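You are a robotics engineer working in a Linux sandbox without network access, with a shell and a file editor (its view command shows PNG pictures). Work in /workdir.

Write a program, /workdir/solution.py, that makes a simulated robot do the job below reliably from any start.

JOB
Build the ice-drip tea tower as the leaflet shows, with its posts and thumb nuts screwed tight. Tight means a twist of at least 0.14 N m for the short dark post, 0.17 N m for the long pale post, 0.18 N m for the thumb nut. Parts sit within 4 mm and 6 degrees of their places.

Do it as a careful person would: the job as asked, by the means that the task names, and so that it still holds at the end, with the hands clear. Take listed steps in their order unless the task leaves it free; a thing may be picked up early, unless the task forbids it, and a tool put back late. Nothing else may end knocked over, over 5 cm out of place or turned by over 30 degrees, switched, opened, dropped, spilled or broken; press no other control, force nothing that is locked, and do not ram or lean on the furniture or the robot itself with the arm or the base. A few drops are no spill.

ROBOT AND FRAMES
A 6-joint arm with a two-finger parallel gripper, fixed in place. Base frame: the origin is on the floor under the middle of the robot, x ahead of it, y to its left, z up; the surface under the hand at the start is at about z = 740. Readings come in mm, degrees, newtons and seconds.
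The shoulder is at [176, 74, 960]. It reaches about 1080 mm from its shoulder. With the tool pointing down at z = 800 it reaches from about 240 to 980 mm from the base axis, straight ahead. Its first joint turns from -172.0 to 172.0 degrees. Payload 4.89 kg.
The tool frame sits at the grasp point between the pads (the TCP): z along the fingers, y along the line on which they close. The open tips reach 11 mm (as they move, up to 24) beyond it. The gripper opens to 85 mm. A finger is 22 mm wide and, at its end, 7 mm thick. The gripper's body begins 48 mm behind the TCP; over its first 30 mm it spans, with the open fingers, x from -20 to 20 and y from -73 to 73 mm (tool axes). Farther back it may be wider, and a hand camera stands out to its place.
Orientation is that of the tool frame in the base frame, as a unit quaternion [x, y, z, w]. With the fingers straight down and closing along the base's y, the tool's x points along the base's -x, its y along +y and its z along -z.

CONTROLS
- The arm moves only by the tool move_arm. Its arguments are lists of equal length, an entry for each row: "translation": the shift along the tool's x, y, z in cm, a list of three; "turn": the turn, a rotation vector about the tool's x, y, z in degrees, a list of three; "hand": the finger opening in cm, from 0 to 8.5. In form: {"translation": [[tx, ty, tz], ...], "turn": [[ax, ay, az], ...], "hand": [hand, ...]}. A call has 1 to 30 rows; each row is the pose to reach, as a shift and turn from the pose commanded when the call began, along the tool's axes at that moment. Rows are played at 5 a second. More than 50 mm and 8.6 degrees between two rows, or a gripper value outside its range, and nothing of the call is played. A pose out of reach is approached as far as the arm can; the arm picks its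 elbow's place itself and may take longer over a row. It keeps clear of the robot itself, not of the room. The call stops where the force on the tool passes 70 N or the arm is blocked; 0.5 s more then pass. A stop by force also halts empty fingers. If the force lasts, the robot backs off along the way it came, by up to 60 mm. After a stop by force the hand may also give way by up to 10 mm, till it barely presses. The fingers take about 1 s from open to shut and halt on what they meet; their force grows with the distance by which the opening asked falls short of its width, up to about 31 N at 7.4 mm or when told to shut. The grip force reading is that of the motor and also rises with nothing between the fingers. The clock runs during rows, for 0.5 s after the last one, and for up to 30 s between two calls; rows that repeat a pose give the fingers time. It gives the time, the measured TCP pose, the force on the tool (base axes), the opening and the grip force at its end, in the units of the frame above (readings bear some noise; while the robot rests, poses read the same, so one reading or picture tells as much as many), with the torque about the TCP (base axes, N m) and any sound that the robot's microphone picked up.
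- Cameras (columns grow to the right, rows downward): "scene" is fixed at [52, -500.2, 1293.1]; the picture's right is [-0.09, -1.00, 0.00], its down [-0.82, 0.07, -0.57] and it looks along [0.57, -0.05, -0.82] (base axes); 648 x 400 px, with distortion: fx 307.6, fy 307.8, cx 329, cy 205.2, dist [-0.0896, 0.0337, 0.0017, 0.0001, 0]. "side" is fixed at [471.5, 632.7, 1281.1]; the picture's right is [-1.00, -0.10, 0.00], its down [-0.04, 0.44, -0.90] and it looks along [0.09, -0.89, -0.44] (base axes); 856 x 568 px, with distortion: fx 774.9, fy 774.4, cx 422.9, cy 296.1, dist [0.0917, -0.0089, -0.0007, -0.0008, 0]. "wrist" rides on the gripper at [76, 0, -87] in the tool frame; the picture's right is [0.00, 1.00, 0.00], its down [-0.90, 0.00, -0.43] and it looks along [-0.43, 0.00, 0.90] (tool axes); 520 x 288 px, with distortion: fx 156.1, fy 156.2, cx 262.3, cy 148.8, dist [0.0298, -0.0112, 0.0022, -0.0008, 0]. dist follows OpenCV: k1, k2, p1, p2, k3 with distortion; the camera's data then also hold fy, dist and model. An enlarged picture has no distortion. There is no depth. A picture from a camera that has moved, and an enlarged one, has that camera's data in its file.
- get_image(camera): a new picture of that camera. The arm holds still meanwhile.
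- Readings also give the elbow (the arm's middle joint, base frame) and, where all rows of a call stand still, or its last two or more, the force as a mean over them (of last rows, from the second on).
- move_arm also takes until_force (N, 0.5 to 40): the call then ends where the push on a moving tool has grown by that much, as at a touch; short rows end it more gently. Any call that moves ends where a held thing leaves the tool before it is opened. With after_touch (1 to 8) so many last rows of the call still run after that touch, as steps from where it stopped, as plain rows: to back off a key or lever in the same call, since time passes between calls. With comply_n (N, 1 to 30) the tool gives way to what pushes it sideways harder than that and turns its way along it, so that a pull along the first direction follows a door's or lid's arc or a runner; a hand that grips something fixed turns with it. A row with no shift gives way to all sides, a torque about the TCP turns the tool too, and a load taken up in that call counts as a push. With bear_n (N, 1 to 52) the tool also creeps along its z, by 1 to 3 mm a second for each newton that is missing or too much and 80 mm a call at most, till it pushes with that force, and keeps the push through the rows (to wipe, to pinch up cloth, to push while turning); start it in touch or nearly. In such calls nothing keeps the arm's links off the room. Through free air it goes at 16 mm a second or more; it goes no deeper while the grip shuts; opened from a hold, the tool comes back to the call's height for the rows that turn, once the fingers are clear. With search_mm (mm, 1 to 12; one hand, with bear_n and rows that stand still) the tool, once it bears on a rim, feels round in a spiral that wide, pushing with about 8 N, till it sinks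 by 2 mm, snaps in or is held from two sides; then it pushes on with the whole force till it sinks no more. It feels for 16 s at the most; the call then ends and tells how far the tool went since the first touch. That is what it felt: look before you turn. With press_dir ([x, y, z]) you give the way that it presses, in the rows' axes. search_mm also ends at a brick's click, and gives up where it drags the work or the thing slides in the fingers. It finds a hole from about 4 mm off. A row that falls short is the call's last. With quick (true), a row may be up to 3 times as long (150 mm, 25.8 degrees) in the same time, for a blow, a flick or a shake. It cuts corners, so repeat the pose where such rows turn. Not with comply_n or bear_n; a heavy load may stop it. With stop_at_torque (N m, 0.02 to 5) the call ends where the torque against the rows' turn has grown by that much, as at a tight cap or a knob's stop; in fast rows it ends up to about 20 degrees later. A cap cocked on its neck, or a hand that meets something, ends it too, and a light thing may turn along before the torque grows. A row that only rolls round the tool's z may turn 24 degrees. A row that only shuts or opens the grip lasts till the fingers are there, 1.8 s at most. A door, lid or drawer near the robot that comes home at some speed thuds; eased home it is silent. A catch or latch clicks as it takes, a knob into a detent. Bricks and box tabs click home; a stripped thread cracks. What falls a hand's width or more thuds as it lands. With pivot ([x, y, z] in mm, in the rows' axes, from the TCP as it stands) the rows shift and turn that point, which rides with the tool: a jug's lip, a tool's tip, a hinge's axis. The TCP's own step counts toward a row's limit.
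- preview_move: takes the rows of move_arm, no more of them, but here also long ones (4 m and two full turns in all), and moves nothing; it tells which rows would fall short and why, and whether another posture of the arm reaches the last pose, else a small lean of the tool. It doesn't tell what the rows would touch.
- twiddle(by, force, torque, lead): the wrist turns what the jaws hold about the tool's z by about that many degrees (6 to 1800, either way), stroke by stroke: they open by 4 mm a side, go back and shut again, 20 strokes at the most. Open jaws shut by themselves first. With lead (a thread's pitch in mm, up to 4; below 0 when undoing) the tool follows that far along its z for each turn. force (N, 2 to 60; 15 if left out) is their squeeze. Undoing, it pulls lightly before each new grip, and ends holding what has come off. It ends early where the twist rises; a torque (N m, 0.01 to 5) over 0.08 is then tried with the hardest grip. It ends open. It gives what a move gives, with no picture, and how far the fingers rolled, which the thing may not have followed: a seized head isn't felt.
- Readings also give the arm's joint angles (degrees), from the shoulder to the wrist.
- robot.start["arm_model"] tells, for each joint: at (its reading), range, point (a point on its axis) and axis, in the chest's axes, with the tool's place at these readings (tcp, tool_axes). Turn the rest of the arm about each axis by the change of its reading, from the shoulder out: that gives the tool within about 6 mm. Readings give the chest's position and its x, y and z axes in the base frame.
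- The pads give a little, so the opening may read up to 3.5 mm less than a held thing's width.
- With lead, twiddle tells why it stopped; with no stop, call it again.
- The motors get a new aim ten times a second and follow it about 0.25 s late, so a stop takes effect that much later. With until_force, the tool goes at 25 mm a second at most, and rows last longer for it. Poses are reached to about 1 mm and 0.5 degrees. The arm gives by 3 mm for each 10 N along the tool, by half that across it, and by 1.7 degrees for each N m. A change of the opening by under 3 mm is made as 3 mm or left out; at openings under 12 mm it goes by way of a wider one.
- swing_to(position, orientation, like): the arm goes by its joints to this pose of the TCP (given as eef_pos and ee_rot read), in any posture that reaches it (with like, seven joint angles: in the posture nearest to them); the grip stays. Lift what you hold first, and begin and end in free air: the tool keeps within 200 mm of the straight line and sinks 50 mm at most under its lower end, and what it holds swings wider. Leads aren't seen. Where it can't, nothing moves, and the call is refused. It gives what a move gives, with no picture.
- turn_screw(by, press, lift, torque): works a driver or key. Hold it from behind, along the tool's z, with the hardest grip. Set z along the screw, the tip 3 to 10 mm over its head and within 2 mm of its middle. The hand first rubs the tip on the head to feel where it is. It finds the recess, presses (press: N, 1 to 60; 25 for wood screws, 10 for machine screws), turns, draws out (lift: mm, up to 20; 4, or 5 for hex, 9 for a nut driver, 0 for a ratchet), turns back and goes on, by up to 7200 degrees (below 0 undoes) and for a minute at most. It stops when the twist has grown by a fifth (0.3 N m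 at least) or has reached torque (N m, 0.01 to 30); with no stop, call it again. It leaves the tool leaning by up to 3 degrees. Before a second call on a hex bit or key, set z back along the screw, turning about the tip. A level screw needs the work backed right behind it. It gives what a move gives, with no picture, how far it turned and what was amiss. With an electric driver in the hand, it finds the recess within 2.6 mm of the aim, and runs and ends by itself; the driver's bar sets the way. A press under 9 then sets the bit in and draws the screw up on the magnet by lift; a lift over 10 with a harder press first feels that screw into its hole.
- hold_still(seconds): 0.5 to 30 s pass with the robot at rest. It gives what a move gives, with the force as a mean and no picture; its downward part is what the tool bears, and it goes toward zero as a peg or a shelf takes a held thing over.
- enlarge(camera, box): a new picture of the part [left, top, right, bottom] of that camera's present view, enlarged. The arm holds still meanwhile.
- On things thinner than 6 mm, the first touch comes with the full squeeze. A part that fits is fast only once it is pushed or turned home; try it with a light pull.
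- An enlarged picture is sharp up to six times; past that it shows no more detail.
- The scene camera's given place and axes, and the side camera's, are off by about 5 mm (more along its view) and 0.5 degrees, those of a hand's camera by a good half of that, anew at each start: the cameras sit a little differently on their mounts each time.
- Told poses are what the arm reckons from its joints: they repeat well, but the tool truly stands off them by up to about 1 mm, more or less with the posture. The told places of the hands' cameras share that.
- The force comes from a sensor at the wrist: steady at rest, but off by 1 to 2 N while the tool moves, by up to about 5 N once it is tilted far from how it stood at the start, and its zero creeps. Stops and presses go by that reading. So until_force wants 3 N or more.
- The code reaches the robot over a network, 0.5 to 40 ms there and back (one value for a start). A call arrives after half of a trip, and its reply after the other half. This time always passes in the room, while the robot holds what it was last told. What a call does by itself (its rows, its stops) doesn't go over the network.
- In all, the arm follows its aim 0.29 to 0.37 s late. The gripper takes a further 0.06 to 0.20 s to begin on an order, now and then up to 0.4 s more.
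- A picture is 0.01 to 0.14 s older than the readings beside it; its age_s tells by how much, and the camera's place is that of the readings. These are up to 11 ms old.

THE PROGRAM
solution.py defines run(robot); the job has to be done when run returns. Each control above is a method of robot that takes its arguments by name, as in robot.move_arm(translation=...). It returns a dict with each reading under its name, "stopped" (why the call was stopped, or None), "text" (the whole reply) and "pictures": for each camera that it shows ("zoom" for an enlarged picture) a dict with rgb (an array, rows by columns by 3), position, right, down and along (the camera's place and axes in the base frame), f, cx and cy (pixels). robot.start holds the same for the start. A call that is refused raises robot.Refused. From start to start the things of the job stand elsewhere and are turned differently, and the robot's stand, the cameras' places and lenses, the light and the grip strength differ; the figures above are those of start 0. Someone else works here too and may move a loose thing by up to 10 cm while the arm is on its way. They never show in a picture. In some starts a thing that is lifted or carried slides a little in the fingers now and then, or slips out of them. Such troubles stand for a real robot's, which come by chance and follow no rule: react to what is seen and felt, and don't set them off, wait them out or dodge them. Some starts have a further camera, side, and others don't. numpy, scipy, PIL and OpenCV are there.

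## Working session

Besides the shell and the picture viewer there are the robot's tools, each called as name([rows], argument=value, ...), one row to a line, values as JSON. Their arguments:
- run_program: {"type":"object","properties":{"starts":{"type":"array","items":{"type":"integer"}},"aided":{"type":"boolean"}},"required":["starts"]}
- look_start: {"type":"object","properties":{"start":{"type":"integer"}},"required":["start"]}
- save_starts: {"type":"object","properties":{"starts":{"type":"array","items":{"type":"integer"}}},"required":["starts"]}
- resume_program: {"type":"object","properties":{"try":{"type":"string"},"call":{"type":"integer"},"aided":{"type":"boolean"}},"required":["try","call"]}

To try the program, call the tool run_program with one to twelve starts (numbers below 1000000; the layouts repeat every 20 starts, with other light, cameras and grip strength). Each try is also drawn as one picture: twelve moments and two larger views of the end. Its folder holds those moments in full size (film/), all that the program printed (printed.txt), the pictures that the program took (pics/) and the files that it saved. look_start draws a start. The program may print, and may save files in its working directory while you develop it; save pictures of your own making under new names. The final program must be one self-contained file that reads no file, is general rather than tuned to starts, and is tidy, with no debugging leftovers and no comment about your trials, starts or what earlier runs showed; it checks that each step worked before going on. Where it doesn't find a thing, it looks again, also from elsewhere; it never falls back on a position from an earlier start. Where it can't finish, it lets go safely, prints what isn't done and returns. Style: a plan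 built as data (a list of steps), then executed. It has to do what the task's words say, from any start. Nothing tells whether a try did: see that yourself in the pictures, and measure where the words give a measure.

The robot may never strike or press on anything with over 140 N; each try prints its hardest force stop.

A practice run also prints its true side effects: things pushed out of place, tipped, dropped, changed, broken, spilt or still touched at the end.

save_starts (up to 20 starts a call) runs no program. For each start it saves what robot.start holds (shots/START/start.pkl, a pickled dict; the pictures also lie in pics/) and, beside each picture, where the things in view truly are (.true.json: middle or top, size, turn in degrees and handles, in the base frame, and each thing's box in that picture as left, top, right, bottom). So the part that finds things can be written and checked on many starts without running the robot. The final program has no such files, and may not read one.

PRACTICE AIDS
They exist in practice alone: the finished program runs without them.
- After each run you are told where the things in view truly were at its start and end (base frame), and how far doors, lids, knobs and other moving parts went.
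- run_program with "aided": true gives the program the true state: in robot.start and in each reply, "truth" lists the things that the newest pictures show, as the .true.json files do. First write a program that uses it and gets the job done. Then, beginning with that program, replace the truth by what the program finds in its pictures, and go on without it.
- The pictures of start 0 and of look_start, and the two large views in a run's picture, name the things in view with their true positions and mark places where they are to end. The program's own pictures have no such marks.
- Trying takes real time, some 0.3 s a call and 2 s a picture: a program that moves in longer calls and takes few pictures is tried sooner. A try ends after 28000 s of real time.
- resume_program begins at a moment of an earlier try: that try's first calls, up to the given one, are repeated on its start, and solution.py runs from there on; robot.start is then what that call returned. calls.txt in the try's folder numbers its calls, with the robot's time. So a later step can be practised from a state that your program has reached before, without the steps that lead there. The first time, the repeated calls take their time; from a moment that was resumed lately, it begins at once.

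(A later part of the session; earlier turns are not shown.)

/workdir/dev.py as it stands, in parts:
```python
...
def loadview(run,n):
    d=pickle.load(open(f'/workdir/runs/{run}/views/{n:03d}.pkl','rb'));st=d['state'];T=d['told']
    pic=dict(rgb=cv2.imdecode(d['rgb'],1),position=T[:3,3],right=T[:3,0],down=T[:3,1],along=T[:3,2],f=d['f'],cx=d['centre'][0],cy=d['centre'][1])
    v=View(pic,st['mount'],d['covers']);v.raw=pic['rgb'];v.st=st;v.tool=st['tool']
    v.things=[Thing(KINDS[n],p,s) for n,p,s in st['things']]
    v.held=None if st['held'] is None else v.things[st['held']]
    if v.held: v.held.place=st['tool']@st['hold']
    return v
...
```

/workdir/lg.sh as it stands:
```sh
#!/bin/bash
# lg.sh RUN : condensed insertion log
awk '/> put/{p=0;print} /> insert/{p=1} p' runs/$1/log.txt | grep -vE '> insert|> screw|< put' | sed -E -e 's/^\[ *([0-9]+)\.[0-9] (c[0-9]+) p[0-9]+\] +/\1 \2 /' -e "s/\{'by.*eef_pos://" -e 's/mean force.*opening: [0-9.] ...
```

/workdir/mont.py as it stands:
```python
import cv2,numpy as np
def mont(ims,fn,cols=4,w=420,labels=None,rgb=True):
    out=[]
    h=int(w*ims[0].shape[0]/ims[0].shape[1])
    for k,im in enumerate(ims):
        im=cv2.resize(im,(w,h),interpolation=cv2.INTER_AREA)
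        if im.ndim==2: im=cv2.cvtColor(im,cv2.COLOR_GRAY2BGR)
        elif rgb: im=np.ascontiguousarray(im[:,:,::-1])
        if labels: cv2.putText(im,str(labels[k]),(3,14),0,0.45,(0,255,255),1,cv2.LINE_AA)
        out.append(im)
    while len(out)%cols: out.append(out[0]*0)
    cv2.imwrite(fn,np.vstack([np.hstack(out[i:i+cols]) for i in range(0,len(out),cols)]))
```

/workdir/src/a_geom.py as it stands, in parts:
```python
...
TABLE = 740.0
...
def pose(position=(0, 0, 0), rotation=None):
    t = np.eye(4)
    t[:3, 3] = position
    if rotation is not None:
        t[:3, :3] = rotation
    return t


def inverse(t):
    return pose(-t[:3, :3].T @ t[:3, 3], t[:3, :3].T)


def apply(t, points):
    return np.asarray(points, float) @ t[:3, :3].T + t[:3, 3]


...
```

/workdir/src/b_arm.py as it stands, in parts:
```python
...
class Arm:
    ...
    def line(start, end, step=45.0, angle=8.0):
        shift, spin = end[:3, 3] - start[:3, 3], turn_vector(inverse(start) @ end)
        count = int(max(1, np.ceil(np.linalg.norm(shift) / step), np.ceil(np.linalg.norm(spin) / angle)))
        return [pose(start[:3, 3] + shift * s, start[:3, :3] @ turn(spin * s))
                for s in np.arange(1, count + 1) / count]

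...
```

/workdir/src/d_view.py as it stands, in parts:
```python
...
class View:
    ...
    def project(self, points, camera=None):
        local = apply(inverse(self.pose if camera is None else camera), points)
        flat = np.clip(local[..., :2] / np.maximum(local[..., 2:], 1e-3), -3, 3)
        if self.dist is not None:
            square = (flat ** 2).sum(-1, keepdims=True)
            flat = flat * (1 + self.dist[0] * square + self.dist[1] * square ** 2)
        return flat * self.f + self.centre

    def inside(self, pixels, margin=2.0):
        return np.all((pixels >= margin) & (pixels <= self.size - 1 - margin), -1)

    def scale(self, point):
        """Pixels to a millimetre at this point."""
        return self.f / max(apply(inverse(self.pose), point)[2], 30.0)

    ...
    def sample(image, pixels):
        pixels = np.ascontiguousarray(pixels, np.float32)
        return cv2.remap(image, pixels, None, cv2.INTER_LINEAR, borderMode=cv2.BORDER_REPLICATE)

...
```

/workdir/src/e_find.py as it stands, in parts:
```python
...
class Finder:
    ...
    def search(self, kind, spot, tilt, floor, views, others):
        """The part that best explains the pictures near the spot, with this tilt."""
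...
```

```bash
cd /workdir && ./lg.sh 011_start0 | cut -c1-170 | head -170
```

```text
47 c39 > put first dark post
110 c75 track view33 fit-hold [0.11 0.02 0.24] 0.0 change [ 0.27 -0. 0.07] 0.1 support 0.71 TRUE d[-0.5 0.5 0.5] tilt1 own tilt0.2
110 c75 tower (view33) base moved [-0.06 0.2 ] -0.03 TRUE d[ 0.3 -0.4 0.5] tilt0
113 c77 . move 20 hand 16.0 TOUCH [ 513. -306.7 837.3] F [ 1.1 2.8 -1.3] op 24.8 25.7 
113 c78 track view34 fit-hold [-0.36 0.09 0.03] -0.4 change [-0.2 -0. -0.14] -0.4 support 0.69 TRUE d[0.1 0.5 0.7] tilt0 own tilt0.3
113 c78 < insert 3.57 
115 c79 . move 1 hand 37.0 [ 513. -307.4 837.4] F [0.3 0.3 0.2] op 36.8 0.0 
115 c80 member (view35) dark post moved [-0.05 0.11 0.13] on base [75.2 0.88 27.7 ] tilt0.0 TRUE d[0. 0.2 0.6] tilt0
183 c83 . twiddle [512.5, -305.6, 836.2] | fingers rolled: 880.0 | strokes: 6
217 c84 . twiddle [512.2, -305.4, 836.3] | fingers rolled: 182.0 | strokes: 4 | stopped: TIGHT
227 c90 tower (view36,view37) base moved [-0.38 0.43] 0.38 TRUE d[-0.3 0.2 0.5] tilt0
227 c90 member (view36,view37) dark post moved [1.73 1.45 0.56] on base [77.27 -0.02 24.56] tilt1.9 TRUE d[ 0.1 -0.6 -0.3] tilt0
227 c90 > put second dark post
264 c117 track view47 fit-hold [-0.43 0.46 0.38] 0.0 change [-0.29 -0. 0.15] 0.3 support 0.69 TRUE d[-0. 1. 0.2] tilt1 own tilt0.5
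264 c117 tower (view47) base moved [-0.31 -0.07] 0.04 TRUE d[-0. 0.3 0.5] tilt0
268 c119 . move 20 hand 16.0 TOUCH [ 445.5 -439.8 837.3] F [-0.4 -3.8 -2.5] op 24.8 25.9 
268 c120 track view48 fit-hold [-0.1 0.06 0.23] 0.2 change [0.04 0. 0.01] 0.4 support 0.72 TRUE d[0. 0.5 0.5] tilt0 own tilt0.2
268 c120 < insert 3.74 
269 c121 . move 1 hand 37.0 [ 445.5 -439.9 837.3] F [-0.4 0. 0.3] op 36.8 0.1 
269 c122 member (view49) dark post moved [ 0.14 -0.12 -0.1 ] on base [-74.83 -0.42 27.63] tilt0.0 TRUE d[-0.1 0.4 0.6] tilt0
349 c125 . twiddle [445.4, -440.4, 835.5] | fingers rolled: 1053.0 | strokes: 8 | stopped: TIGHT
359 c131 tower (view50,view51) base moved [-0.02 0.43] -0.29 TRUE d[-0. -0.2 0.5] tilt0
359 c131 member (view50,view51) dark post moved [-0.14 -1.98 -0.74] on base [-76.66 -1.18 23.26] tilt1.9 TRUE d[1.4 0.5 1. ] tilt0
359 c131 > put beaker
373 c142 track view56 fit-hold [ 0.61 0.1 -0.52] -1.1 change [-0.09 -0. 0.25] -0.2 support 0.64 TRUE d[-0.1 1.6 0.3] tilt0 own tilt0.3
373 c142 tower (view56) base moved [-0.13 0.35] 0.06 TRUE d[ 0.1 -0.5 0.5] tilt0
377 c144 . move 18 hand 47.0 TOUCH [ 478.8 -373. 820.4] F [ 0.4 -1. -2.4] op 56.1 26.4 
377 c145 track view57 fit-hold [ 0.49 0.24 -1.16] -1.6 change [-0.23 -0. -0.4 ] -0.7 support 0.63 TRUE d[ 0.2 1.2 -0.1] tilt0 own tilt0.6
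377 c145 < insert -1.85 
378 c146 . move 1 hand 68.0 [ 478.9 -373.1 820.5] F [ 0.4 -0.2 0.3] op 68.5 0.1 
387 c152 tower (view58,view59) base moved [ 0.13 -0.38] -0.0 TRUE d[-0. -0.1 0.5] tilt0
387 c152 member (view58,view59) beaker moved [1.57 0.65 0.94] on base [ 0.27 -1.54 19.09] tilt2.2 TRUE d[-0.5 0.5 -1.1] tilt0
387 c152 > put lower shelf
403 c165 track view64 fit-hold [ 0.19 -0.09 0.21] 0.1 change [0.16 0. 0. ] 0.1 support 0.77 TRUE d[ 0.6 0. -0.1] tilt0 own tilt0.3
403 c165 tower (view64) base moved [0. 0.] 0.0 TRUE d[-0. -0.1 0.5] tilt0
408 c167 . move 20 hand 45.0 TOUCH [ 479.2 -373.9 865.4] F [0.3 0. 0.3] op 54.0 30.1 
408 c168 track view65 fit-hold [-0.03 0.14 0.52] -0.2 change [-0.07 0. 0.32] -0.1 support 0.75 TRUE d[0.7 0.6 0.1] tilt0 own tilt0.3
408 c168 < insert -0.11 
409 c169 . move 1 hand 66.0 [ 479.2 -373.9 865.4] F [0.3 0. 0.4] op 65.9 0.0 
417 c175 tower (view66,view67) base moved [0.19 0.08] 0.03 TRUE d[-0.2 -0.2 0.5] tilt0
417 c175 member (view66,view67) shelf moved [ 0.12 0.04 -0.19] on base [ -0.43 -0.59 101.7 ] tilt0.6 TRUE d[0.4 0.5 0.3] tilt0
417 c175 > put first pale post
431 c187 track view72 fit-hold [ 0.67 -0.32 -0.38] -0.1 change [ 1.21 -0. -0.53] -0.2 support 0.63 own tilt0.7
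431 c187 tower (view72) base moved [-0.19 -0.05] 0.06 TRUE d[-0. -0.2 0.5] tilt0
434 c189 . move 20 hand 16.0 TOUCH [ 513.2 -307.7 947.4] F [-0.4 -0.1 0.8] op 24.8 24.5 
439 c190 . move 3 hand 16.0 {'bear_n': 5, 'search_mm': 3} stopped in row 3: it sank and bears again, or is held from two sides [0.0, 2.0, -6.3] [ 513.2 -305.6 941.2] F [-
439 c191 track view73 fit-hold [-1.04 0.23 0.52] -0.1 change [-0.5 -0. 0.36] -0.2 support 0.75 own tilt0.2
439 c191 < insert 3.97 
440 c192 . move 1 hand 37.0 [ 513.2 -305.5 941.2] F [-0.1 -0.2 0. ] op 36.8 0.1 
440 c193 member (view74) pale post moved [ 0.54 0.17 -0.14] on base [ 75.69 -0.2 115.83] tilt0.0 
519 c196 . twiddle [512.2, -305.1, 939.2] | fingers rolled: 1079.0 | strokes: 8 | stopped: TIGHT
530 c202 tower (view75,view76) base moved [0.15 1.06] 0.04 TRUE d[-0.2 -0.2 0.5] tilt0
530 c202 member (view75,view76) pale post moved [-0.82 -0.25 0.09] on base [ 75.1 0.43 112.09] tilt0.4 
530 c202 > put second pale post
544 c213 track view81 fit-hold [0.27 0.18 0.27] 0.1 change [0.49 0. 0.26] 0.1 support 0.68 TRUE d[ 0.5 -0. 0.7] tilt0 own tilt0.2
544 c213 tower (view81) base moved [0.03 0. ] 0.03 TRUE d[-0.2 -0.2 0.5] tilt0
548 c215 . move 20 hand 16.0 TOUCH [ 445.3 -439.4 941.9] F [-1.4 -0.5 0.1] op 24.8 24.6 
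548 c216 track view82 fit-hold [-0.45 0.22 0.34] 0.0 change [-0.23 0. 0.33] -0.0 support 0.72 TRUE d[0.7 0.4 0.6] tilt0 own tilt0.1
548 c216 < insert 3.61 
549 c217 . move 1 hand 37.0 [ 445.2 -438.3 942. ] F [-0.5 -0.5 -0.1] op 37.2 0.0 
549 c218 member (view83) pale post moved [-0.1 0.01 0.17] on base [-75.58 0.2 115.78] tilt0.0 TRUE d[-0.2 0.3 0.5] tilt0
629 c221 . twiddle [444.9, -439.2, 941.5] | fingers rolled: 1079.0 | strokes: 8 | stopped: TIGHT
639 c227 tower (view84,view85) base moved [-0.11 -0.13] -0.18 TRUE d[-0.1 -0.1 0.5] tilt0
639 c227 member (view84,view85) pale post moved [-0.53 1.62 2.11] on base [-74.37 1.4 114.11] tilt0.3 TRUE d[ 0.6 -1. -1.9] tilt0
639 c227 > put lower ring
659 c240 track view90 fit-hold [ 0.28 0.14 -0.27] 0.4 change [ 0.28 0. -0.06] 0.3 support 0.76 TRUE d[0.5 0.4 0.5] tilt1 own tilt0.2
659 c240 tower (view90) base moved [ 0.16 -0.19] -0.01 TRUE d[-0.2 0.1 0.5] tilt0
663 c242 . move 20 hand 33.0 TOUCH [ 479.9 -372.9 876.9] F [-0.1 -0.4 0.1] op 40.7 30.3 
663 c243 track view91 fit-hold [-0.32 0.24 -0.49] -0.2 change [-0.32 -0. -0.27] -0.4 support 0.84 TRUE d[-0.2 0.4 -0.2] tilt0 own tilt0.6
663 c243 < insert 0.23 
665 c244 . move 1 hand 54.0 [ 480. -372.9 876.9] F [ 0.1 -0.2 0.2] op 54.0 0.0 
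673 c250 tower (view92,view93) base moved [-0.12 0.27] -0.14 TRUE d[-0.1 -0.2 0.5] tilt0
673 c250 member (view92,view93) ring moved [0.09 0.04 0.5 ] on base [ -0.69 -1.55 103.73] tilt0.5 TRUE d[-0.1 0.1 -0.7] tilt0
673 c250 > put leaf funnel
689 c262 track view98 fit-hold [ 0.42 -0.02 -0.13] -0.5 change [ 0.48 0. -0.07] 0.1 support 0.81 TRUE d[0.1 0.2 0.4] tilt0 own tilt0.3
689 c262 tower (view98) base moved [ 0.05 -0.01] 0.06 TRUE d[-0.2 -0.1 0.5] tilt0
694 c264 . move 20 hand 39.0 {'until_force': 4} [ 480.3 -373.7 908.5] F [ 0.2 -0.4 -0.6] op 47.7 25.2 
696 c265 . move 11 hand 39.0 TOUCH [ 480.3 -373.8 908.4] F [ 0.3 -0.5 0.3] op 47.7 25.1 
696 c266 track view99 fit-hold [-0.45 0.06 0.11] -0.5 change [-0.4 -0. 0.18] 0.2 support 0.81 TRUE d[ 0.5 1. -0.1] tilt0 own tilt0.3
696 c266 < insert 0.09 
697 c267 . move 1 hand 60.0 [ 480.3 -373.7 908.4] F [ 0.1 -0.6 0.1] op 60.1 0.0 
705 c273 tower (view100,view101) base moved [-0.09 0.22] -0.0 TRUE d[-0.1 -0.4 0.5] tilt0
705 c273 member (view100,view101) leaf funnel moved [-0.36 0.45 0.71] on base [-1.13 -1.79 95.8 ] tilt0.1 TRUE d[ 0.8 0.4 -0.8] tilt0
705 c273 > put basket
720 c285 track view106 fit-hold [-0.21 0.26 -0.24] -0.4 change [ 0.19 -0. -0.55] -0.8 support 0.64 TRUE d[ 0.6 0.4 -0.4] tilt0 own tilt0.5
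720 c285 tower (view106) base moved [ 0.29 -0.12] 0.03 TRUE d[-0.4 -0.3 0.5] tilt0
725 c287 . move 20 hand 39.6 TOUCH [ 480.3 -372.5 929. ] F [ 0. -0.4 0.6] op 48.3 30.1 
725 c288 track view107 fit-hold [-0.4 0.39 0.28] -0.5 change [ 0.01 0. -0.03] -0.9 support 0.72 TRUE d[ 0.7 0.2 -0.8] tilt0 own tilt0.9
725 c288 < insert 0.80 
727 c289 . move 1 hand 60.6 [ 480.3 -372.5 929. ] F [ 0.1 -0.3 0.1] op 60.5 0.0 
735 c295 tower (view108,view109) base moved [-0.31 -0.01] 0.04 TRUE d[-0.1 -0.2 0.5] tilt0
735 c295 member (view108,view109) basket moved [0.4 0.47 0.33] on base [ -0.52 -1.71 140.12] tilt0.2 TRUE d[ 0.6 0.1 -1.1] tilt0
735 c295 > put drip plate
751 c307 track view114 fit-hold [ 0.22 0.2 -0.02] 0.4 change [0.06 0. 0.26] 0.3 support 0.74 TRUE d[0.2 0.2 0.1] tilt0 own tilt0.3
751 c307 tower (view114) base moved [0.21 0.02] 0.12 TRUE d[-0.3 -0.3 0.5] tilt0
756 c309 . move 20 hand 35.0 TOUCH [ 481.2 -373.5 938.4] F [ 0.3 -0.4 0.7] op 44.1 29.7 
756 c310 track view115 fit-hold [ 0. -0.05 0. ] -0.1 change [-0.16 0. 0.28] -0.3 support 0.82 TRUE d[-0.3 0.7 0.1] tilt0 own tilt0.4
756 c310 < insert -0.14 
757 c311 . move 1 hand 56.0 [ 481.2 -373.5 938.4] F [ 0.2 -0.4 0. ] op 56.5 0.0 
766 c317 tower (view116,view117) base moved [-0.25 -0.17] -0.15 TRUE d[-0. -0.1 0.5] tilt0
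766 c317 member (view116,view117) plate moved [-1.74 -0.11 0.93] on base [ -1.79 -1.2 168.79] tilt0.5 TRUE d[ 0.7 0. -0.8] tilt0
766 c317 > put upper shelf
781 c329 track view122 fit-hold [-0.67 0.06 0.8 ] 0.7 change [-0.75 0. 0.89] 0.9 support 0.82 TRUE d[1. 0.5 1.1] tilt0 own tilt1.1
781 c329 tower (view122) base moved [0. 0.] 0.0 TRUE d[-0. -0.1 0.5] tilt0
787 c331 . move 20 hand 45.0 TOUCH [ 475.9 -379.1 970. ] F [-0.1 -0.7 1.3] op 54.0 30.6 
787 c332 track view123 fit-hold [ 0.31 -0.23 -0.37] 0.0 change [ 0.23 0. -0.29] 0.3 support 0.83 TRUE d[0.5 1. 0.4] tilt0 own tilt0.7
787 c332 < insert -0.35 
788 c333 . move 1 hand 66.0 [ 475.9 -378.9 970.3] F [ 0.2 -0.8 0.2] op 65.9 0.0 
797 c339 tower (view124,view125) base moved [-0.25 0.06] -0.02 TRUE d[ 0.2 -0.1 0.5] tilt0
797 c339 member (view124,view125) shelf moved [-0.27 0.36 0.32] on base [ 0.39 -0.09 205.96] tilt0.5 TRUE d[0.9 0.6 0. ] tilt0
797 c339 > put first nut
809 c350 track view130 fit-hold [-0.24 0.29 0.59] 0.5 change [ 0.39 -0. -0.25] 0.4 support 0.84 TRUE d[-0.1 0.9 0.2] tilt0 own tilt0.5
809 c350 tower (view130) base moved [ 0.43 -0.14] -0.01 TRUE d[-0.2 -0. 0.5] tilt0
813 c352 . move 20 hand 19.0 TOUCH [ 513.1 -305.7 990.9] F [ 0. -0.1 0.1] op 28.3 26.5 
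817 c353 . move 3 hand 19.0 {'bear_n': 5, 'search_mm': 3} stopped in row 3: it sank and bears again, or is held from two sides [-0.2, 0.3, 0.0] [ 512.9 -305.5 990.9] F [ 
822 c354 . move 3 hand 19.0 {'bear_n': 5, 'search_mm': 3} stopped in row 3: it sank and bears again, or is held from two sides [0.4, -0.2, 0.0] [ 513.4 -305.8 990.9] F [-
822 c355 track view131 fit-hold [-0.55 0.32 0.97] 0.5 change [0.08 0. 0.13] 0.3 support 0.85 TRUE d[-0.2 0.5 -0.2] tilt0 own tilt0.4
822 c355 < insert 7.72 
823 c356 . move 1 hand 40.0 [ 514.3 -306.9 990.7] F [ 0. -0.8 0.2] op 39.7 0.2 
823 c357 member (view132) nut moved [ 0.23 -0.37 -0.48] on base [ 74.53 -0.64 223.24] tilt0.0 TRUE d[-0.4 0.8 0.3] tilt0
895 c360 . twiddle [513.0, -305.5, 987.3] | fingers rolled: 1210.0 | strokes: 7
959 c361 . twiddle [513.0, -305.3, 984.2] | fingers rolled: 920.0 | strokes: 6
981 c362 . twiddle [512.9, -305.3, 984.0] | fingers rolled: 39.0 | strokes: 2 | stopped: TIGHT
992 c368 tower (view133,view134) base moved [-0.47 0.33] 0.06 TRUE d[ 0.3 -0.3 0.5] tilt0
992 c368 member (view133,view134) nut moved [-0.16 0.08 0.66] on base [ 74.52 -0.46 216.66] tilt0.4 TRUE d[ 0.4 0.4 -1.2] tilt0
992 c368 > put second nut
1005 c379 track view139 fit-hold [-0.38 0.08 0.85] 0.5 change [-0.01 0. 0.27] 0.4 support 0.85 own tilt0.5
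1005 c379 tower (view139) base moved [ 0.77 -0.16] 0.03 TRUE d[-0.5 -0.2 0.5] tilt0
1008 c381 . move 20 hand 19.0 TOUCH [ 446.5 -438.2 993. ] F [ 0.6 -0.5 0.4] op 28.3 27.2 
1016 c382 . move 3 hand 19.0 {'bear_n': 5, 'search_mm': 3} stopped in row 3: it sank and bears again, or is held from two sides [-1.4, -1.2, -2.5] [ 445. -439.3 990.6] F 
1025 c383 . move 3 hand 19.0 {'bear_n': 5, 'search_mm': 3} stopped in row 3: it sank and bears again, or is held from two sides [-0.4, -0.6, 0.0] [ 444.5 -439.8 990.6] F 
1025 c384 track view140 fit-hold [-0.69 0.43 0.5 ] -0.2 change [-0.32 -0. -0.07] -0.3 support 0.88 own tilt0.2
1025 c384 < insert 7.40 
1027 c385 . move 1 hand 40.0 [ 444.6 -439.9 990.4] F [ 0.7 -0.6 -0.2] op 39.9 0.0 
1027 c386 member (view141) nut moved [ 0.51 -0.17 -0.27] on base [-76.88 -0.39 223.13] tilt0.0 
1100 c389 . twiddle [444.5, -440.1, 987.9] | fingers rolled: 1210.0 | strokes: 7
1163 c390 . twiddle [444.6, -439.9, 984.8] | fingers rolled: 920.0 | strokes: 6
1186 c391 . twiddle [444.1, -439.7, 984.9] | fingers rolled: 39.0 | strokes: 2 | stopped: TIGHT
1196 c397 tower (view142,view143) base moved [-0.03 -1.26] -0.92 TRUE d[0.5 0.1 0.5] tilt0
1196 c397 member (view142,view143) nut moved [0.3 1.75 0.57] on base [-75.2 0.15 216.57] tilt0.4 
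1196 c397 > put upper ring
1209 c408 track view148 fit-hold [ 0.56 0.22 -0.78] 0.4 change [ 0.32 0. -0.42] 0.3 support 0.86 TRUE d[0.5 0.5 0.3] tilt0 own tilt0.2
1209 c408 tower (view148) base moved [0.67 0.02] 0.15 TRUE d[-0.1 0.1 0.5] tilt0
1213 c410 . move 20 hand 33.0 TOUCH [ 480.7 -373.3 980. ] F [ 0.4 -1.4 0.2] op 41.6 24.6 
1213 c411 track view149 fit-hold [0.14 0.36 0.02] 0.0 change [-0.09 -0. 0.38] -0.1 support 0.81 TRUE d[-0.5 0.9 0.2] tilt0 own tilt0.4
1213 c411 < insert -0.16 
1215 c412 . move 1 hand 54.0 [ 480.7 -373.3 980. ] F [ 0. -1.4 0.2] op 54.4 0.1 
1224 c418 tower (view150,view151) base moved [-0.49 -0.02] -0.1 TRUE d[0.3 0.1 0.5] tilt0
1224 c418 member (view150,view151) ring moved [-0. 0.3 0.55] on base [ 0.6 -0.14 207.4 ] tilt0.2 TRUE d[-0. 0.6 -0.4] tilt0
1224 c418 > put ice funnel
1239 c429 track view156 fit-hold [-0.2 0.08 0.22] -0.4 change [-0.26 -0. 0.31] -0.2 support 0.73 TRUE d[-0. 1.1 0.3] tilt0 own tilt0.0
1239 c429 tower (view156) base moved [-0.08 0.31] 0.06 TRUE d[ 0.4 -0.2 0.5] tilt0
1244 c431 . move 20 hand 47.0 {'until_force': 4} [ 475.4 -367.1 1025.4] F [ 0.3 -0.7 1.6] op 56.1 30.5 
1246 c432 . move 9 hand 47.0 TOUCH [ 475.4 -367. 1025.4] F [ 0.4 -1.1 -2. ] op 56.1 31.2 
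1246 c433 track view157 fit-hold [ 0.35 -0.05 -0.32] -0.2 change [ 0.29 -0. -0.24] -0.0 support 0.74 TRUE d[ 0.1 0.8 -0. ] tilt0 own tilt0.1
1246 c433 < insert 0.02 
1247 c434 . move 1 hand 68.0 [ 475.4 -367. 1025.5] F [ 0.4 -1. 0.3] op 68.5 0.1 
1256 c440 tower (view158,view159) base moved [-0.15 -0.23] -0.05 TRUE d[ 0.6 -0. 0.5] tilt0
1256 c440 member (view158,view159) ice funnel moved [-0.49 -0.21 0.55] on base [ -0.39 0.04 199.57] tilt0.7 TRUE d[ 0.6 0.8 -0.6] tilt0
1256 c440 > put lid
1272 c452 track view164 fit-hold [ 1.06 0.29 -0.39] 0.5 change [0.05 0. 0.26] 0.0 support 0.79 TRUE d[-0.2 1.1 0.6] tilt0 own tilt0.2
1272 c452 tower (view164) base moved [ 0.5 -0.16] 0.05 TRUE d[0.1 0.1 0.5] tilt0
1276 c454 . move 20 hand 47.0 TOUCH [ 479.7 -372. 1052.7] F [-0.2 -1.4 0.7] op 55.6 30.8 
1276 c455 track view165 fit-hold [ 0.92 0.34 -0.53] 0.4 change [-0.09 -0. 0.12] -0.0 support 0.82 TRUE d[-0.1 1.6 -0.2] tilt0 own tilt0.2
1276 c455 < insert 0.72 
1277 c456 . move 1 hand 68.0 [ 479.7 -372. 1052.7] F [ 0.2 -0.9 0.3] op 68.9 0.0 
1286 c462 tower (view166,view167) base moved [-0.4 0.16] -0.02 TRUE d[ 0.5 -0. 0.5] tilt0
1286 c462 member (view166,view167) lid moved [0. 0.81 0.72] on base [ 1.27 0.45 284.44] tilt0.4 TRUE d[ 0.2 0.6 -0.9] tilt0
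1286 c462 > put needle
1300 c473 track view172 fit-hold [-2.27 0.49 2.61] -0.9 change [-1.48 0. 1.88] -0.5 support 0.62 TRUE d[-1. 3.3 1.9] tilt2 own tilt0.7
```

View /workdir/runs/011_start0/film.png

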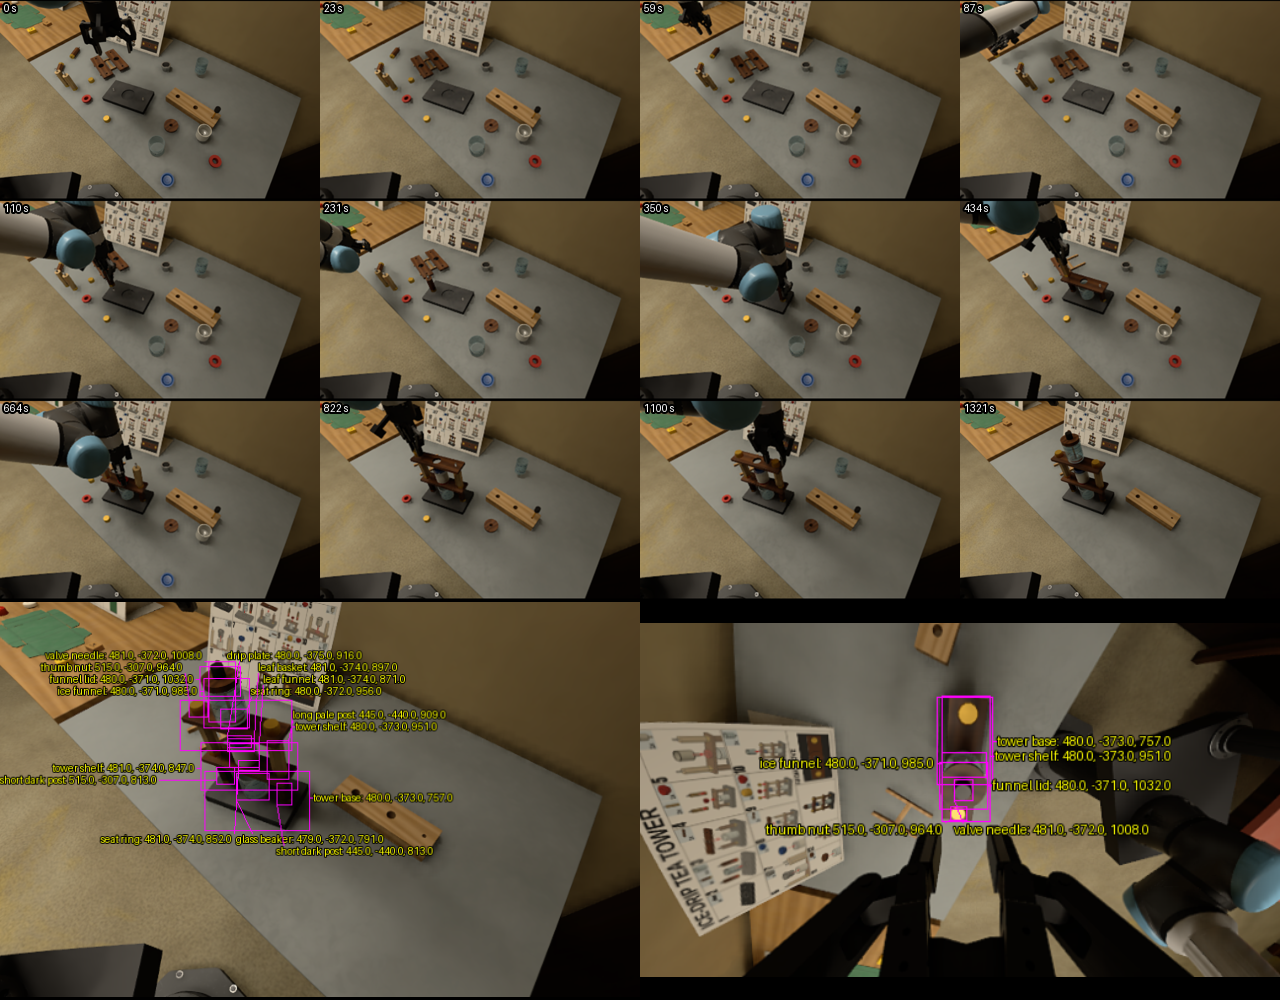

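```bash
cd /workdir && for s in 0 21 26 39; do echo == $s; grep -E 'track|> put|left the tool' runs/011_start$s/log.txt | sed -E -e 's/^\[ *([0-9]+)\.[0-9] (c[0-9]+) p[0-9]+\] +/\2 /' -e 's/  +/ /g' | awk '/> put/{name=$4" "$5" "$6; next} {print name, $0}' | python3 -c "
import sys,re
for l in sys.stdin:
    m=re.search(r'change \[(.*?)\] (\S+) support (\S+)(?: TRUE d\[(.*?)\])?',l)
    if not m: print(l[:200]);continue
    c=[float(x) for x in m[1].split()];d=[float(x) for x in (m[4] or '0 0 0').split()]
    if max(map(abs,c))>1.2 or abs(float(m[2]))>1.3 or float(m[3])<0.55 or max(map(abs,d))>1.8: print(l.strip()[:200])
"; done; tail -32 runs/011_start39/log.txt | cut -c1-200
```

```text
== 0
first dark post c60 track view28 fit-hold [-1.19 0.39 -0.52] 0.0 change [-1.44 -0. -0.2 ] -0.0 support 0.79 TRUE d[-0.4 0.9 1.2] tilt0 own tilt0.2
second dark post c101 track view42 fit-hold [-1.14 0.31 -0.56] 0.1 change [-1.37 -0. -0.26] 0.1 support 0.76 TRUE d[-0.8 0.6 0.7] tilt0 own tilt0.1
first pale post c187 track view72 fit-hold [ 0.67 -0.32 -0.38] -0.1 change [ 1.21 -0. -0.53] -0.2 support 0.63 own tilt0.7
needle   c470 track view171 fit-hold [-0.79 0.73 0.73] -0.4 change [0. 0. 0.] 0.0 support 0.48 TRUE d[1.1 1.2 0.2] tilt2 own tilt0.5
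needle   c473 track view172 fit-hold [-2.27 0.49 2.61] -0.9 change [-1.48 0. 1.88] -0.5 support 0.62 TRUE d[-1. 3.3 1.9] tilt2 own tilt0.7
needle   c477 track view173 fit-hold [0.56 0.12 0.01] -2.2 change [ 1.37 0. -0.7 ] -1.8 support 0.26 TRUE d[-0.2 2.3 0.9] tilt1 own tilt2.1
== 21
first dark post c50 track view22 fit-hold [-0.57 -0.02 1.38] 2.4 change [-0.9 0. 1.69] 2.7 support 0.51 TRUE d[-2.9 1.2 -1.2] tilt1 own tilt2.8
lower ring  c236 track view84 fit-hold [ 0.37 0.46 -0.6 ] 0.2 change [-0.36 -0. 0.73] -0.1 support 0.81 TRUE d[0.2 2.1 1.7] tilt1 own tilt0.3
drip plate  c318 track view112 fit-hold [ 0.38 0.13 -0.44] 0.0 change [-0. -0. 0.] 0.0 support 0.83 TRUE d[-0.5 2. 0. ] tilt0 own tilt0.0
ice funnel  c447 track view155 fit-hold [1.79 0.05 1.71] -0.6 change [1.63 0. 2.29] -0.3 support 0.54 TRUE d[ 0.2 0.1 -2.7] tilt0 own tilt0.5
ice funnel  c452 track view156 fit-hold [-1.07 -0.1 1.96] -1.0 change [-1.25 0. 2.55] -0.7 support 0.69 TRUE d[-0.6 0.3 0.1] tilt1 own tilt1.0
lid   c468 track view162 fit-hold [ 2.23 0.19 -2.98] 0.2 change [ 0. 0. -0.] 0.0 support 0.65 TRUE d[-0.8 2.5 -0.5] tilt0 own tilt0.1
lid   c471 track view163 fit-hold [ 1.68 0.14 -2.37] 0.2 change [-0.54 0. 0.61] -0.0 support 0.75 TRUE d[-0.3 3.5 0.9] tilt0 own tilt0.4
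needle   c505 track view175 fit-hold [-1.2 0.67 0.93] 0.8 change [-0. -0. 0.] 0.0 support 0.39 TRUE d[1.2 2. 0.2] tilt2 own tilt0.1
needle   c508 track view176 fit-hold [-1.34 0.63 0.87] 3.8 change [-0.19 -0. -0.13] 3.0 support 0.47 TRUE d[0.6 0. 0.6] tilt2 own tilt3.0
needle   c512 track view177 fit-hold [-2.19 0.05 1.72] 4.8 change [-1.11 -0. 0.65] 4.0 support 0.21 TRUE d[ 2.2 -1. 1. ] tilt1 own tilt3.9
== 26
== 39
first dark post c56 track view26 fit-hold [-0.45 -0.98 -0.5 ] 2.3 change [-1.35 -0. 0.85] 2.3 support 0.52 TRUE d[0.2 0.3 3.7] tilt3 own tilt2.3
second dark post c96 track view40 fit-hold [-0.57 0.15 1.47] 3.3 change [-0.42 0. 1.39] 2.9 support 0.74 TRUE d[-0.7 0.7 -0.1] tilt0 own tilt3.0
lower shelf  c162 track view62 fit-hold [ 1.02 -0.02 2.94] -2.9 change [0.92 0. 2.66] -2.9 support 0.57 TRUE d[ 0.2 -0.4 -2.9] tilt0 own tilt3.0
lower shelf  c167 track view63 fit-hold [-0.13 -0.13 2.27] -0.2 change [-0.22 0. 2. ] -0.2 support 0.74 TRUE d[ 0.5 0.3 -0.1] tilt0 own tilt0.4
upper shelf  c330 . move 20 hand 45.0 stopped in row 4: the held thing left the tool [ 686.1 -181.3 904.9] F [-0.1 -0.4 -0.4] op 44.7 0.0 

upper shelf  <run_path>.Trouble: the arm was stopped (stopped in row 4: the held thing left the tool; the commanded pose is now the measured one)

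[ 834.7 c328 p119]     track view119 fit-hold [ 0.04 -0.21  0.14] 0.1 change [0. 0. 0.] 0.0 support 0.79 TRUE d[-0.6 -0.   0. ] tilt0 own tilt0.3
[ 836.0 c329 p119]  < take True 
[ 836.0 c329 p119]  > insert upper shelf <grasp shelf yaw37 lean0 skew0 open74 along0>
[ 837.3 c330 p119]     . move 20 hand 45.0  stopped in row 4: the held thing left the tool  [ 686.1 -181.3  904.9] F [-0.1 -0.4 -0.4] op 44.7 0.0 
[ 837.3 c330 p119] Traceback (most recent call last):
  File "solution.py", line 1744, in run
    try: _run(_Robot(robot))
         ~~~~^^^^^^^^^^^^^^^
  File "solution.py", line 1621, in run
    builder.put(step)
    ~~~~~~~~~~~^^^^^^
  File "solution.py", line 1667, in g
    try: r = f(self, *a, **k)
             ~^^^^^^^^^^^^^^^
  File "solution.py", line 1707, in put
    return _put(self, step)
  File "solution.py", line 1591, in put
    if self.insert(step, grasp) > 9:
       ~~~~~~~~~~~^^^^^^^^^^^^^
  File "solution.py", line 1667, in g
    try: r = f(self, *a, **k)
             ~^^^^^^^^^^^^^^^
  File "solution.py", line 1569, in insert
    self.travel(shifted(tool, Z * (step.entry + 22)))
    ~~~~~~~~~~~^^^^^^^^^^^^^^^^^^^^^^^^^^^^^^^^^^^^^^
  File "solution.py", line 1112, in travel
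    self.expect_free(self.arm.follow(poses + [target], opening))
    ~~~~~~~~~~~~~~~~^^^^^^^^^^^^^^^^^^^^^^^^^^^^^^^^^^^^^^^^^^^^
  File "solution.py", line 1116, in expect_free
    raise Trouble(f'the arm was stopped ({stop})')
<run_path>.Trouble: the arm was stopped (stopped in row 4: the held thing left the tool; the commanded pose is now the measured one)
```

```bash
cd /workdir && cat t14.py | head -30; python3 - <<'E'
from dev import *
ims=[]
for run,n in [('011_start0',170),('011_start0',171),('011_start0',172),('011_start21',176),('011_start0',60),('011_start0',118)]:
    v=loadview(run,n)
    ims.append(cv2.resize((255*np.clip(v.raw/255*1.5,0,1)**0.7).astype(np.uint8),None,fx=2,fy=2,interpolation=cv2.INTER_CUBIC))
mont(ims,'v/a.png',cols=2,w=800,labels=list(range(6)))
E
```

```text
from dev import *
import re
def confirms(run):
    out=[]
    for l in open(f'runs/{run}/log.txt'):
        m=re.search(r'confirm view(\d+) True <([a-z ]+) \[([^\]]*)\] tilt(\d+)',l)
        if m: out.append((int(m[1]),m[2],np.array(m[3].split(),float),int(m[4])))
    return out
def crop(v,t,size=520,overlay=True,gain=1.5,r=None):
    c=v.project(t.middle);r=(r or np.hypot(t.shape.radius,t.shape.height/2)*1.0+4)*v.scale(t.middle);z=size/(2*r)
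    M=np.array([[z,0,size/2-c[0]*z],[0,z,size/2-c[1]*z]])
    im=cv2.warpAffine((255*np.clip(v.raw/255*gain,0,1)**0.8).astype(np.uint8),M,(size,size),flags=cv2.INTER_CUBIC)
    if overlay:
        p,uv,_=v.outline(t.shape,t.place)
        for q in uv:
            q=M@[*q,1];cv2.circle(im,(int(q[0]*16),int(q[1]*16)),22,(0,255,0),-1,cv2.LINE_AA,4)
    return im
if __name__=='__main__':
    run=sys.argv[1];ims=[];lab=[];cs=confirms(run)
    for name in sys.argv[2].split(','):
        mine=[c for c in cs if c[1]==name][-3:]
        for n,_,mid,tilt in mine[1:]:
            v=loadview(run,n);t=min([t for t in v.things if t.name==name],key=lambda t:np.linalg.norm(t.middle-mid))
            t.place=refine(t.shape,t.place,[v],[2,2,0,0,0,2*(t.kind.symmetry>0)])
            ims.append(crop(v,t));lab.append(f'{name}{n}')
    mont(ims,'v/a.png',cols=4,w=450,labels=lab)
```

View /workdir/v/a.png

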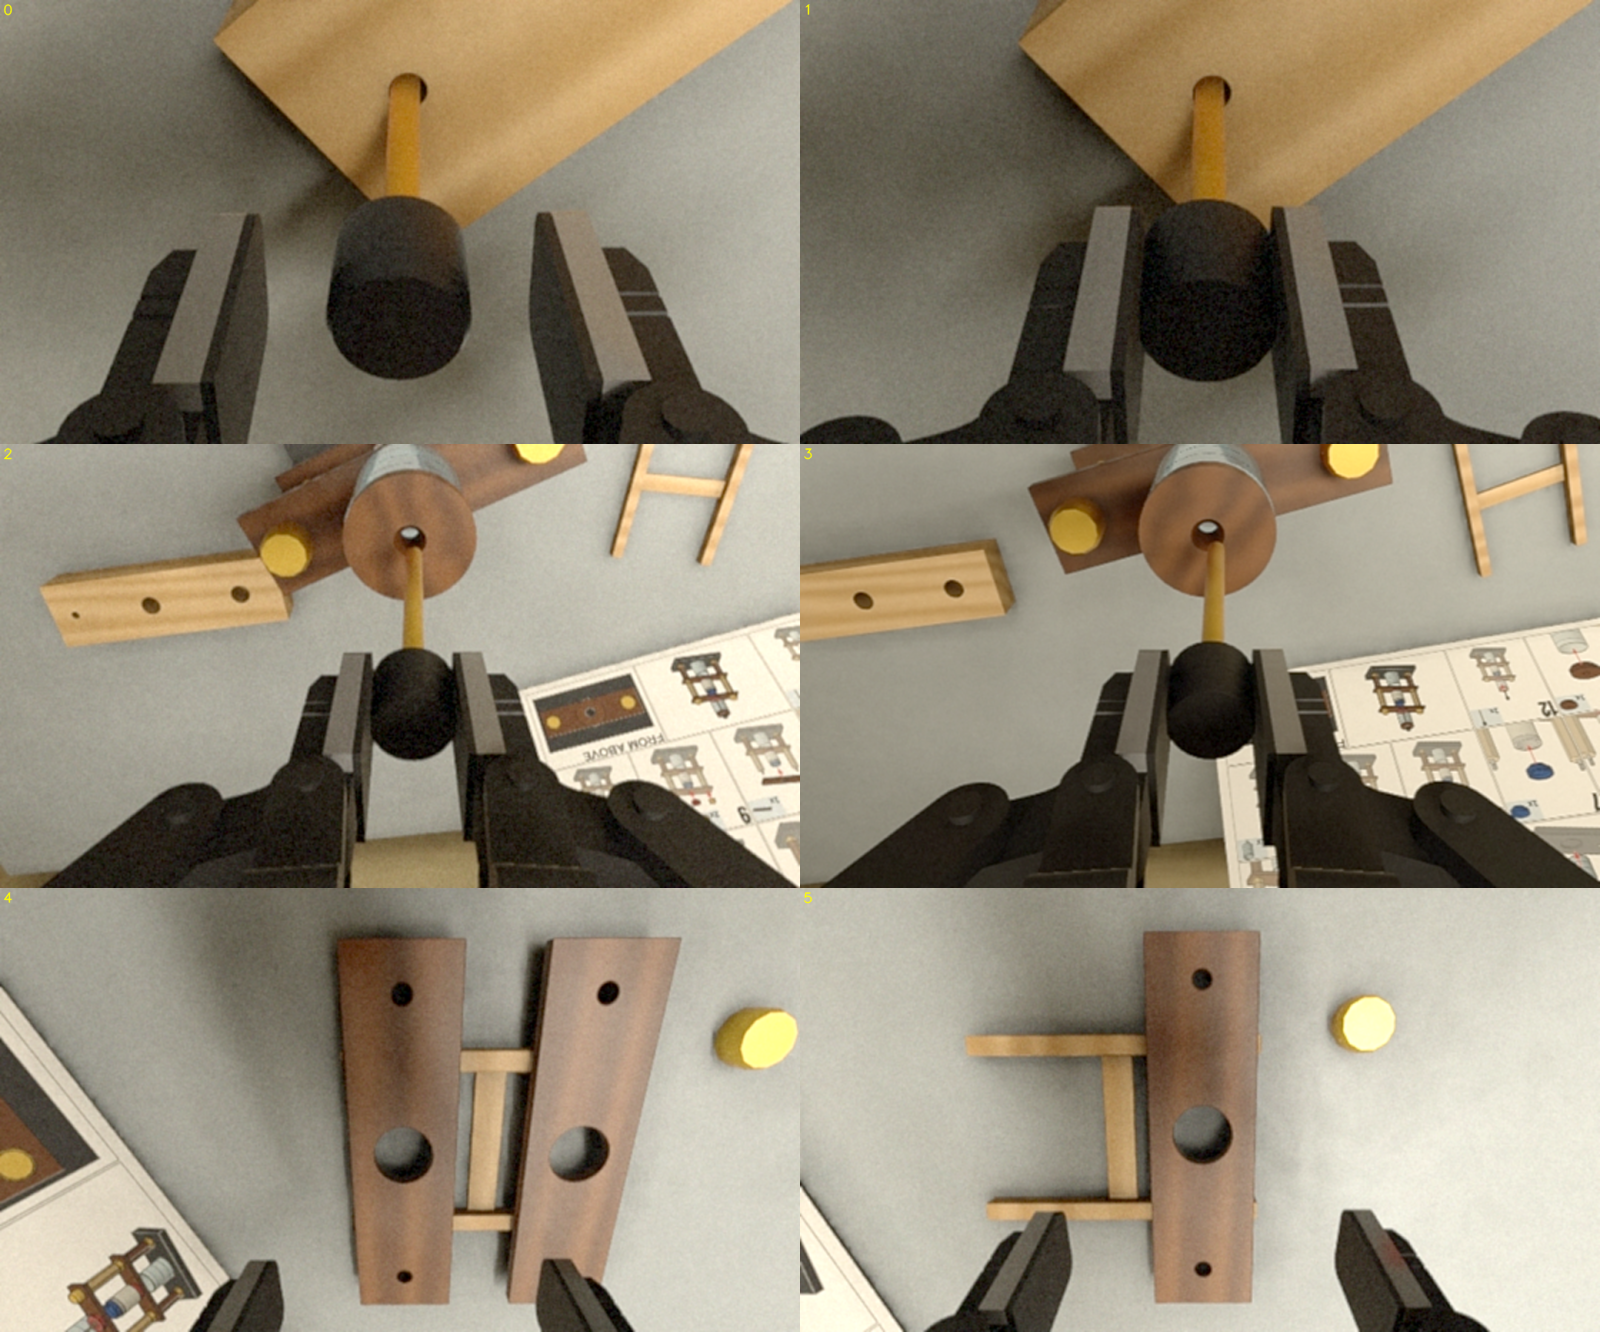

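```bash
cd /workdir && python3 - <<'E'
from dev import *
run='011_start0'
v=loadview(run,61)
sh=[t for t in v.things if t.name=='shelf']
v2=loadview(run,118)
a=sh[0].place;c=(sh[0].place[:3,3]+sh[1].place[:3,3])/2
print(np.linalg.norm(sh[0].place[:3,3]-sh[1].place[:3,3]))
F=pose([c[0],c[1],TABLE],a[:3,:3])
ims=[];lab=[]
cands=[]
for n in range(1,175):
    v=loadview(run,n)
    if n>120 and v.inside(v.project(c),30) and v.scale(c)>0.9: cands.append((n,apply(inverse(F),v.eye).round(0),round(v.scale(c),1)))
print(cands)
gx,gy=np.meshgrid(np.arange(-70,70,0.25),np.arange(-85,85,0.25),indexing='ij')
for n in [117,118]+[c[0] for c in cands][:10]:
    v=loadview(run,n)
    P=apply(F,np.dstack([gx,gy,np.full(gx.shape,12.0)]))
    im=v.sample(v.raw,v.project(P));im=(255*np.clip(im/255*1.3,0,1)).astype(np.uint8)
    for y in (-6,6): cv2.line(im,(int((y+85)*4),0),(int((y+85)*4),559),(0,255,0),1)
    ims.append(im);lab.append(f'{n} {apply(inverse(F),v.eye).round(0)}')
mont(ims,'v/a.png',cols=4,w=420,labels=lab)
E
```

```text
89.769620169145
[(121, array([-49.,  44., 138.]), np.float64(1.2)), (130, array([-219.,  140.,  365.]), np.float64(1.2))]
```

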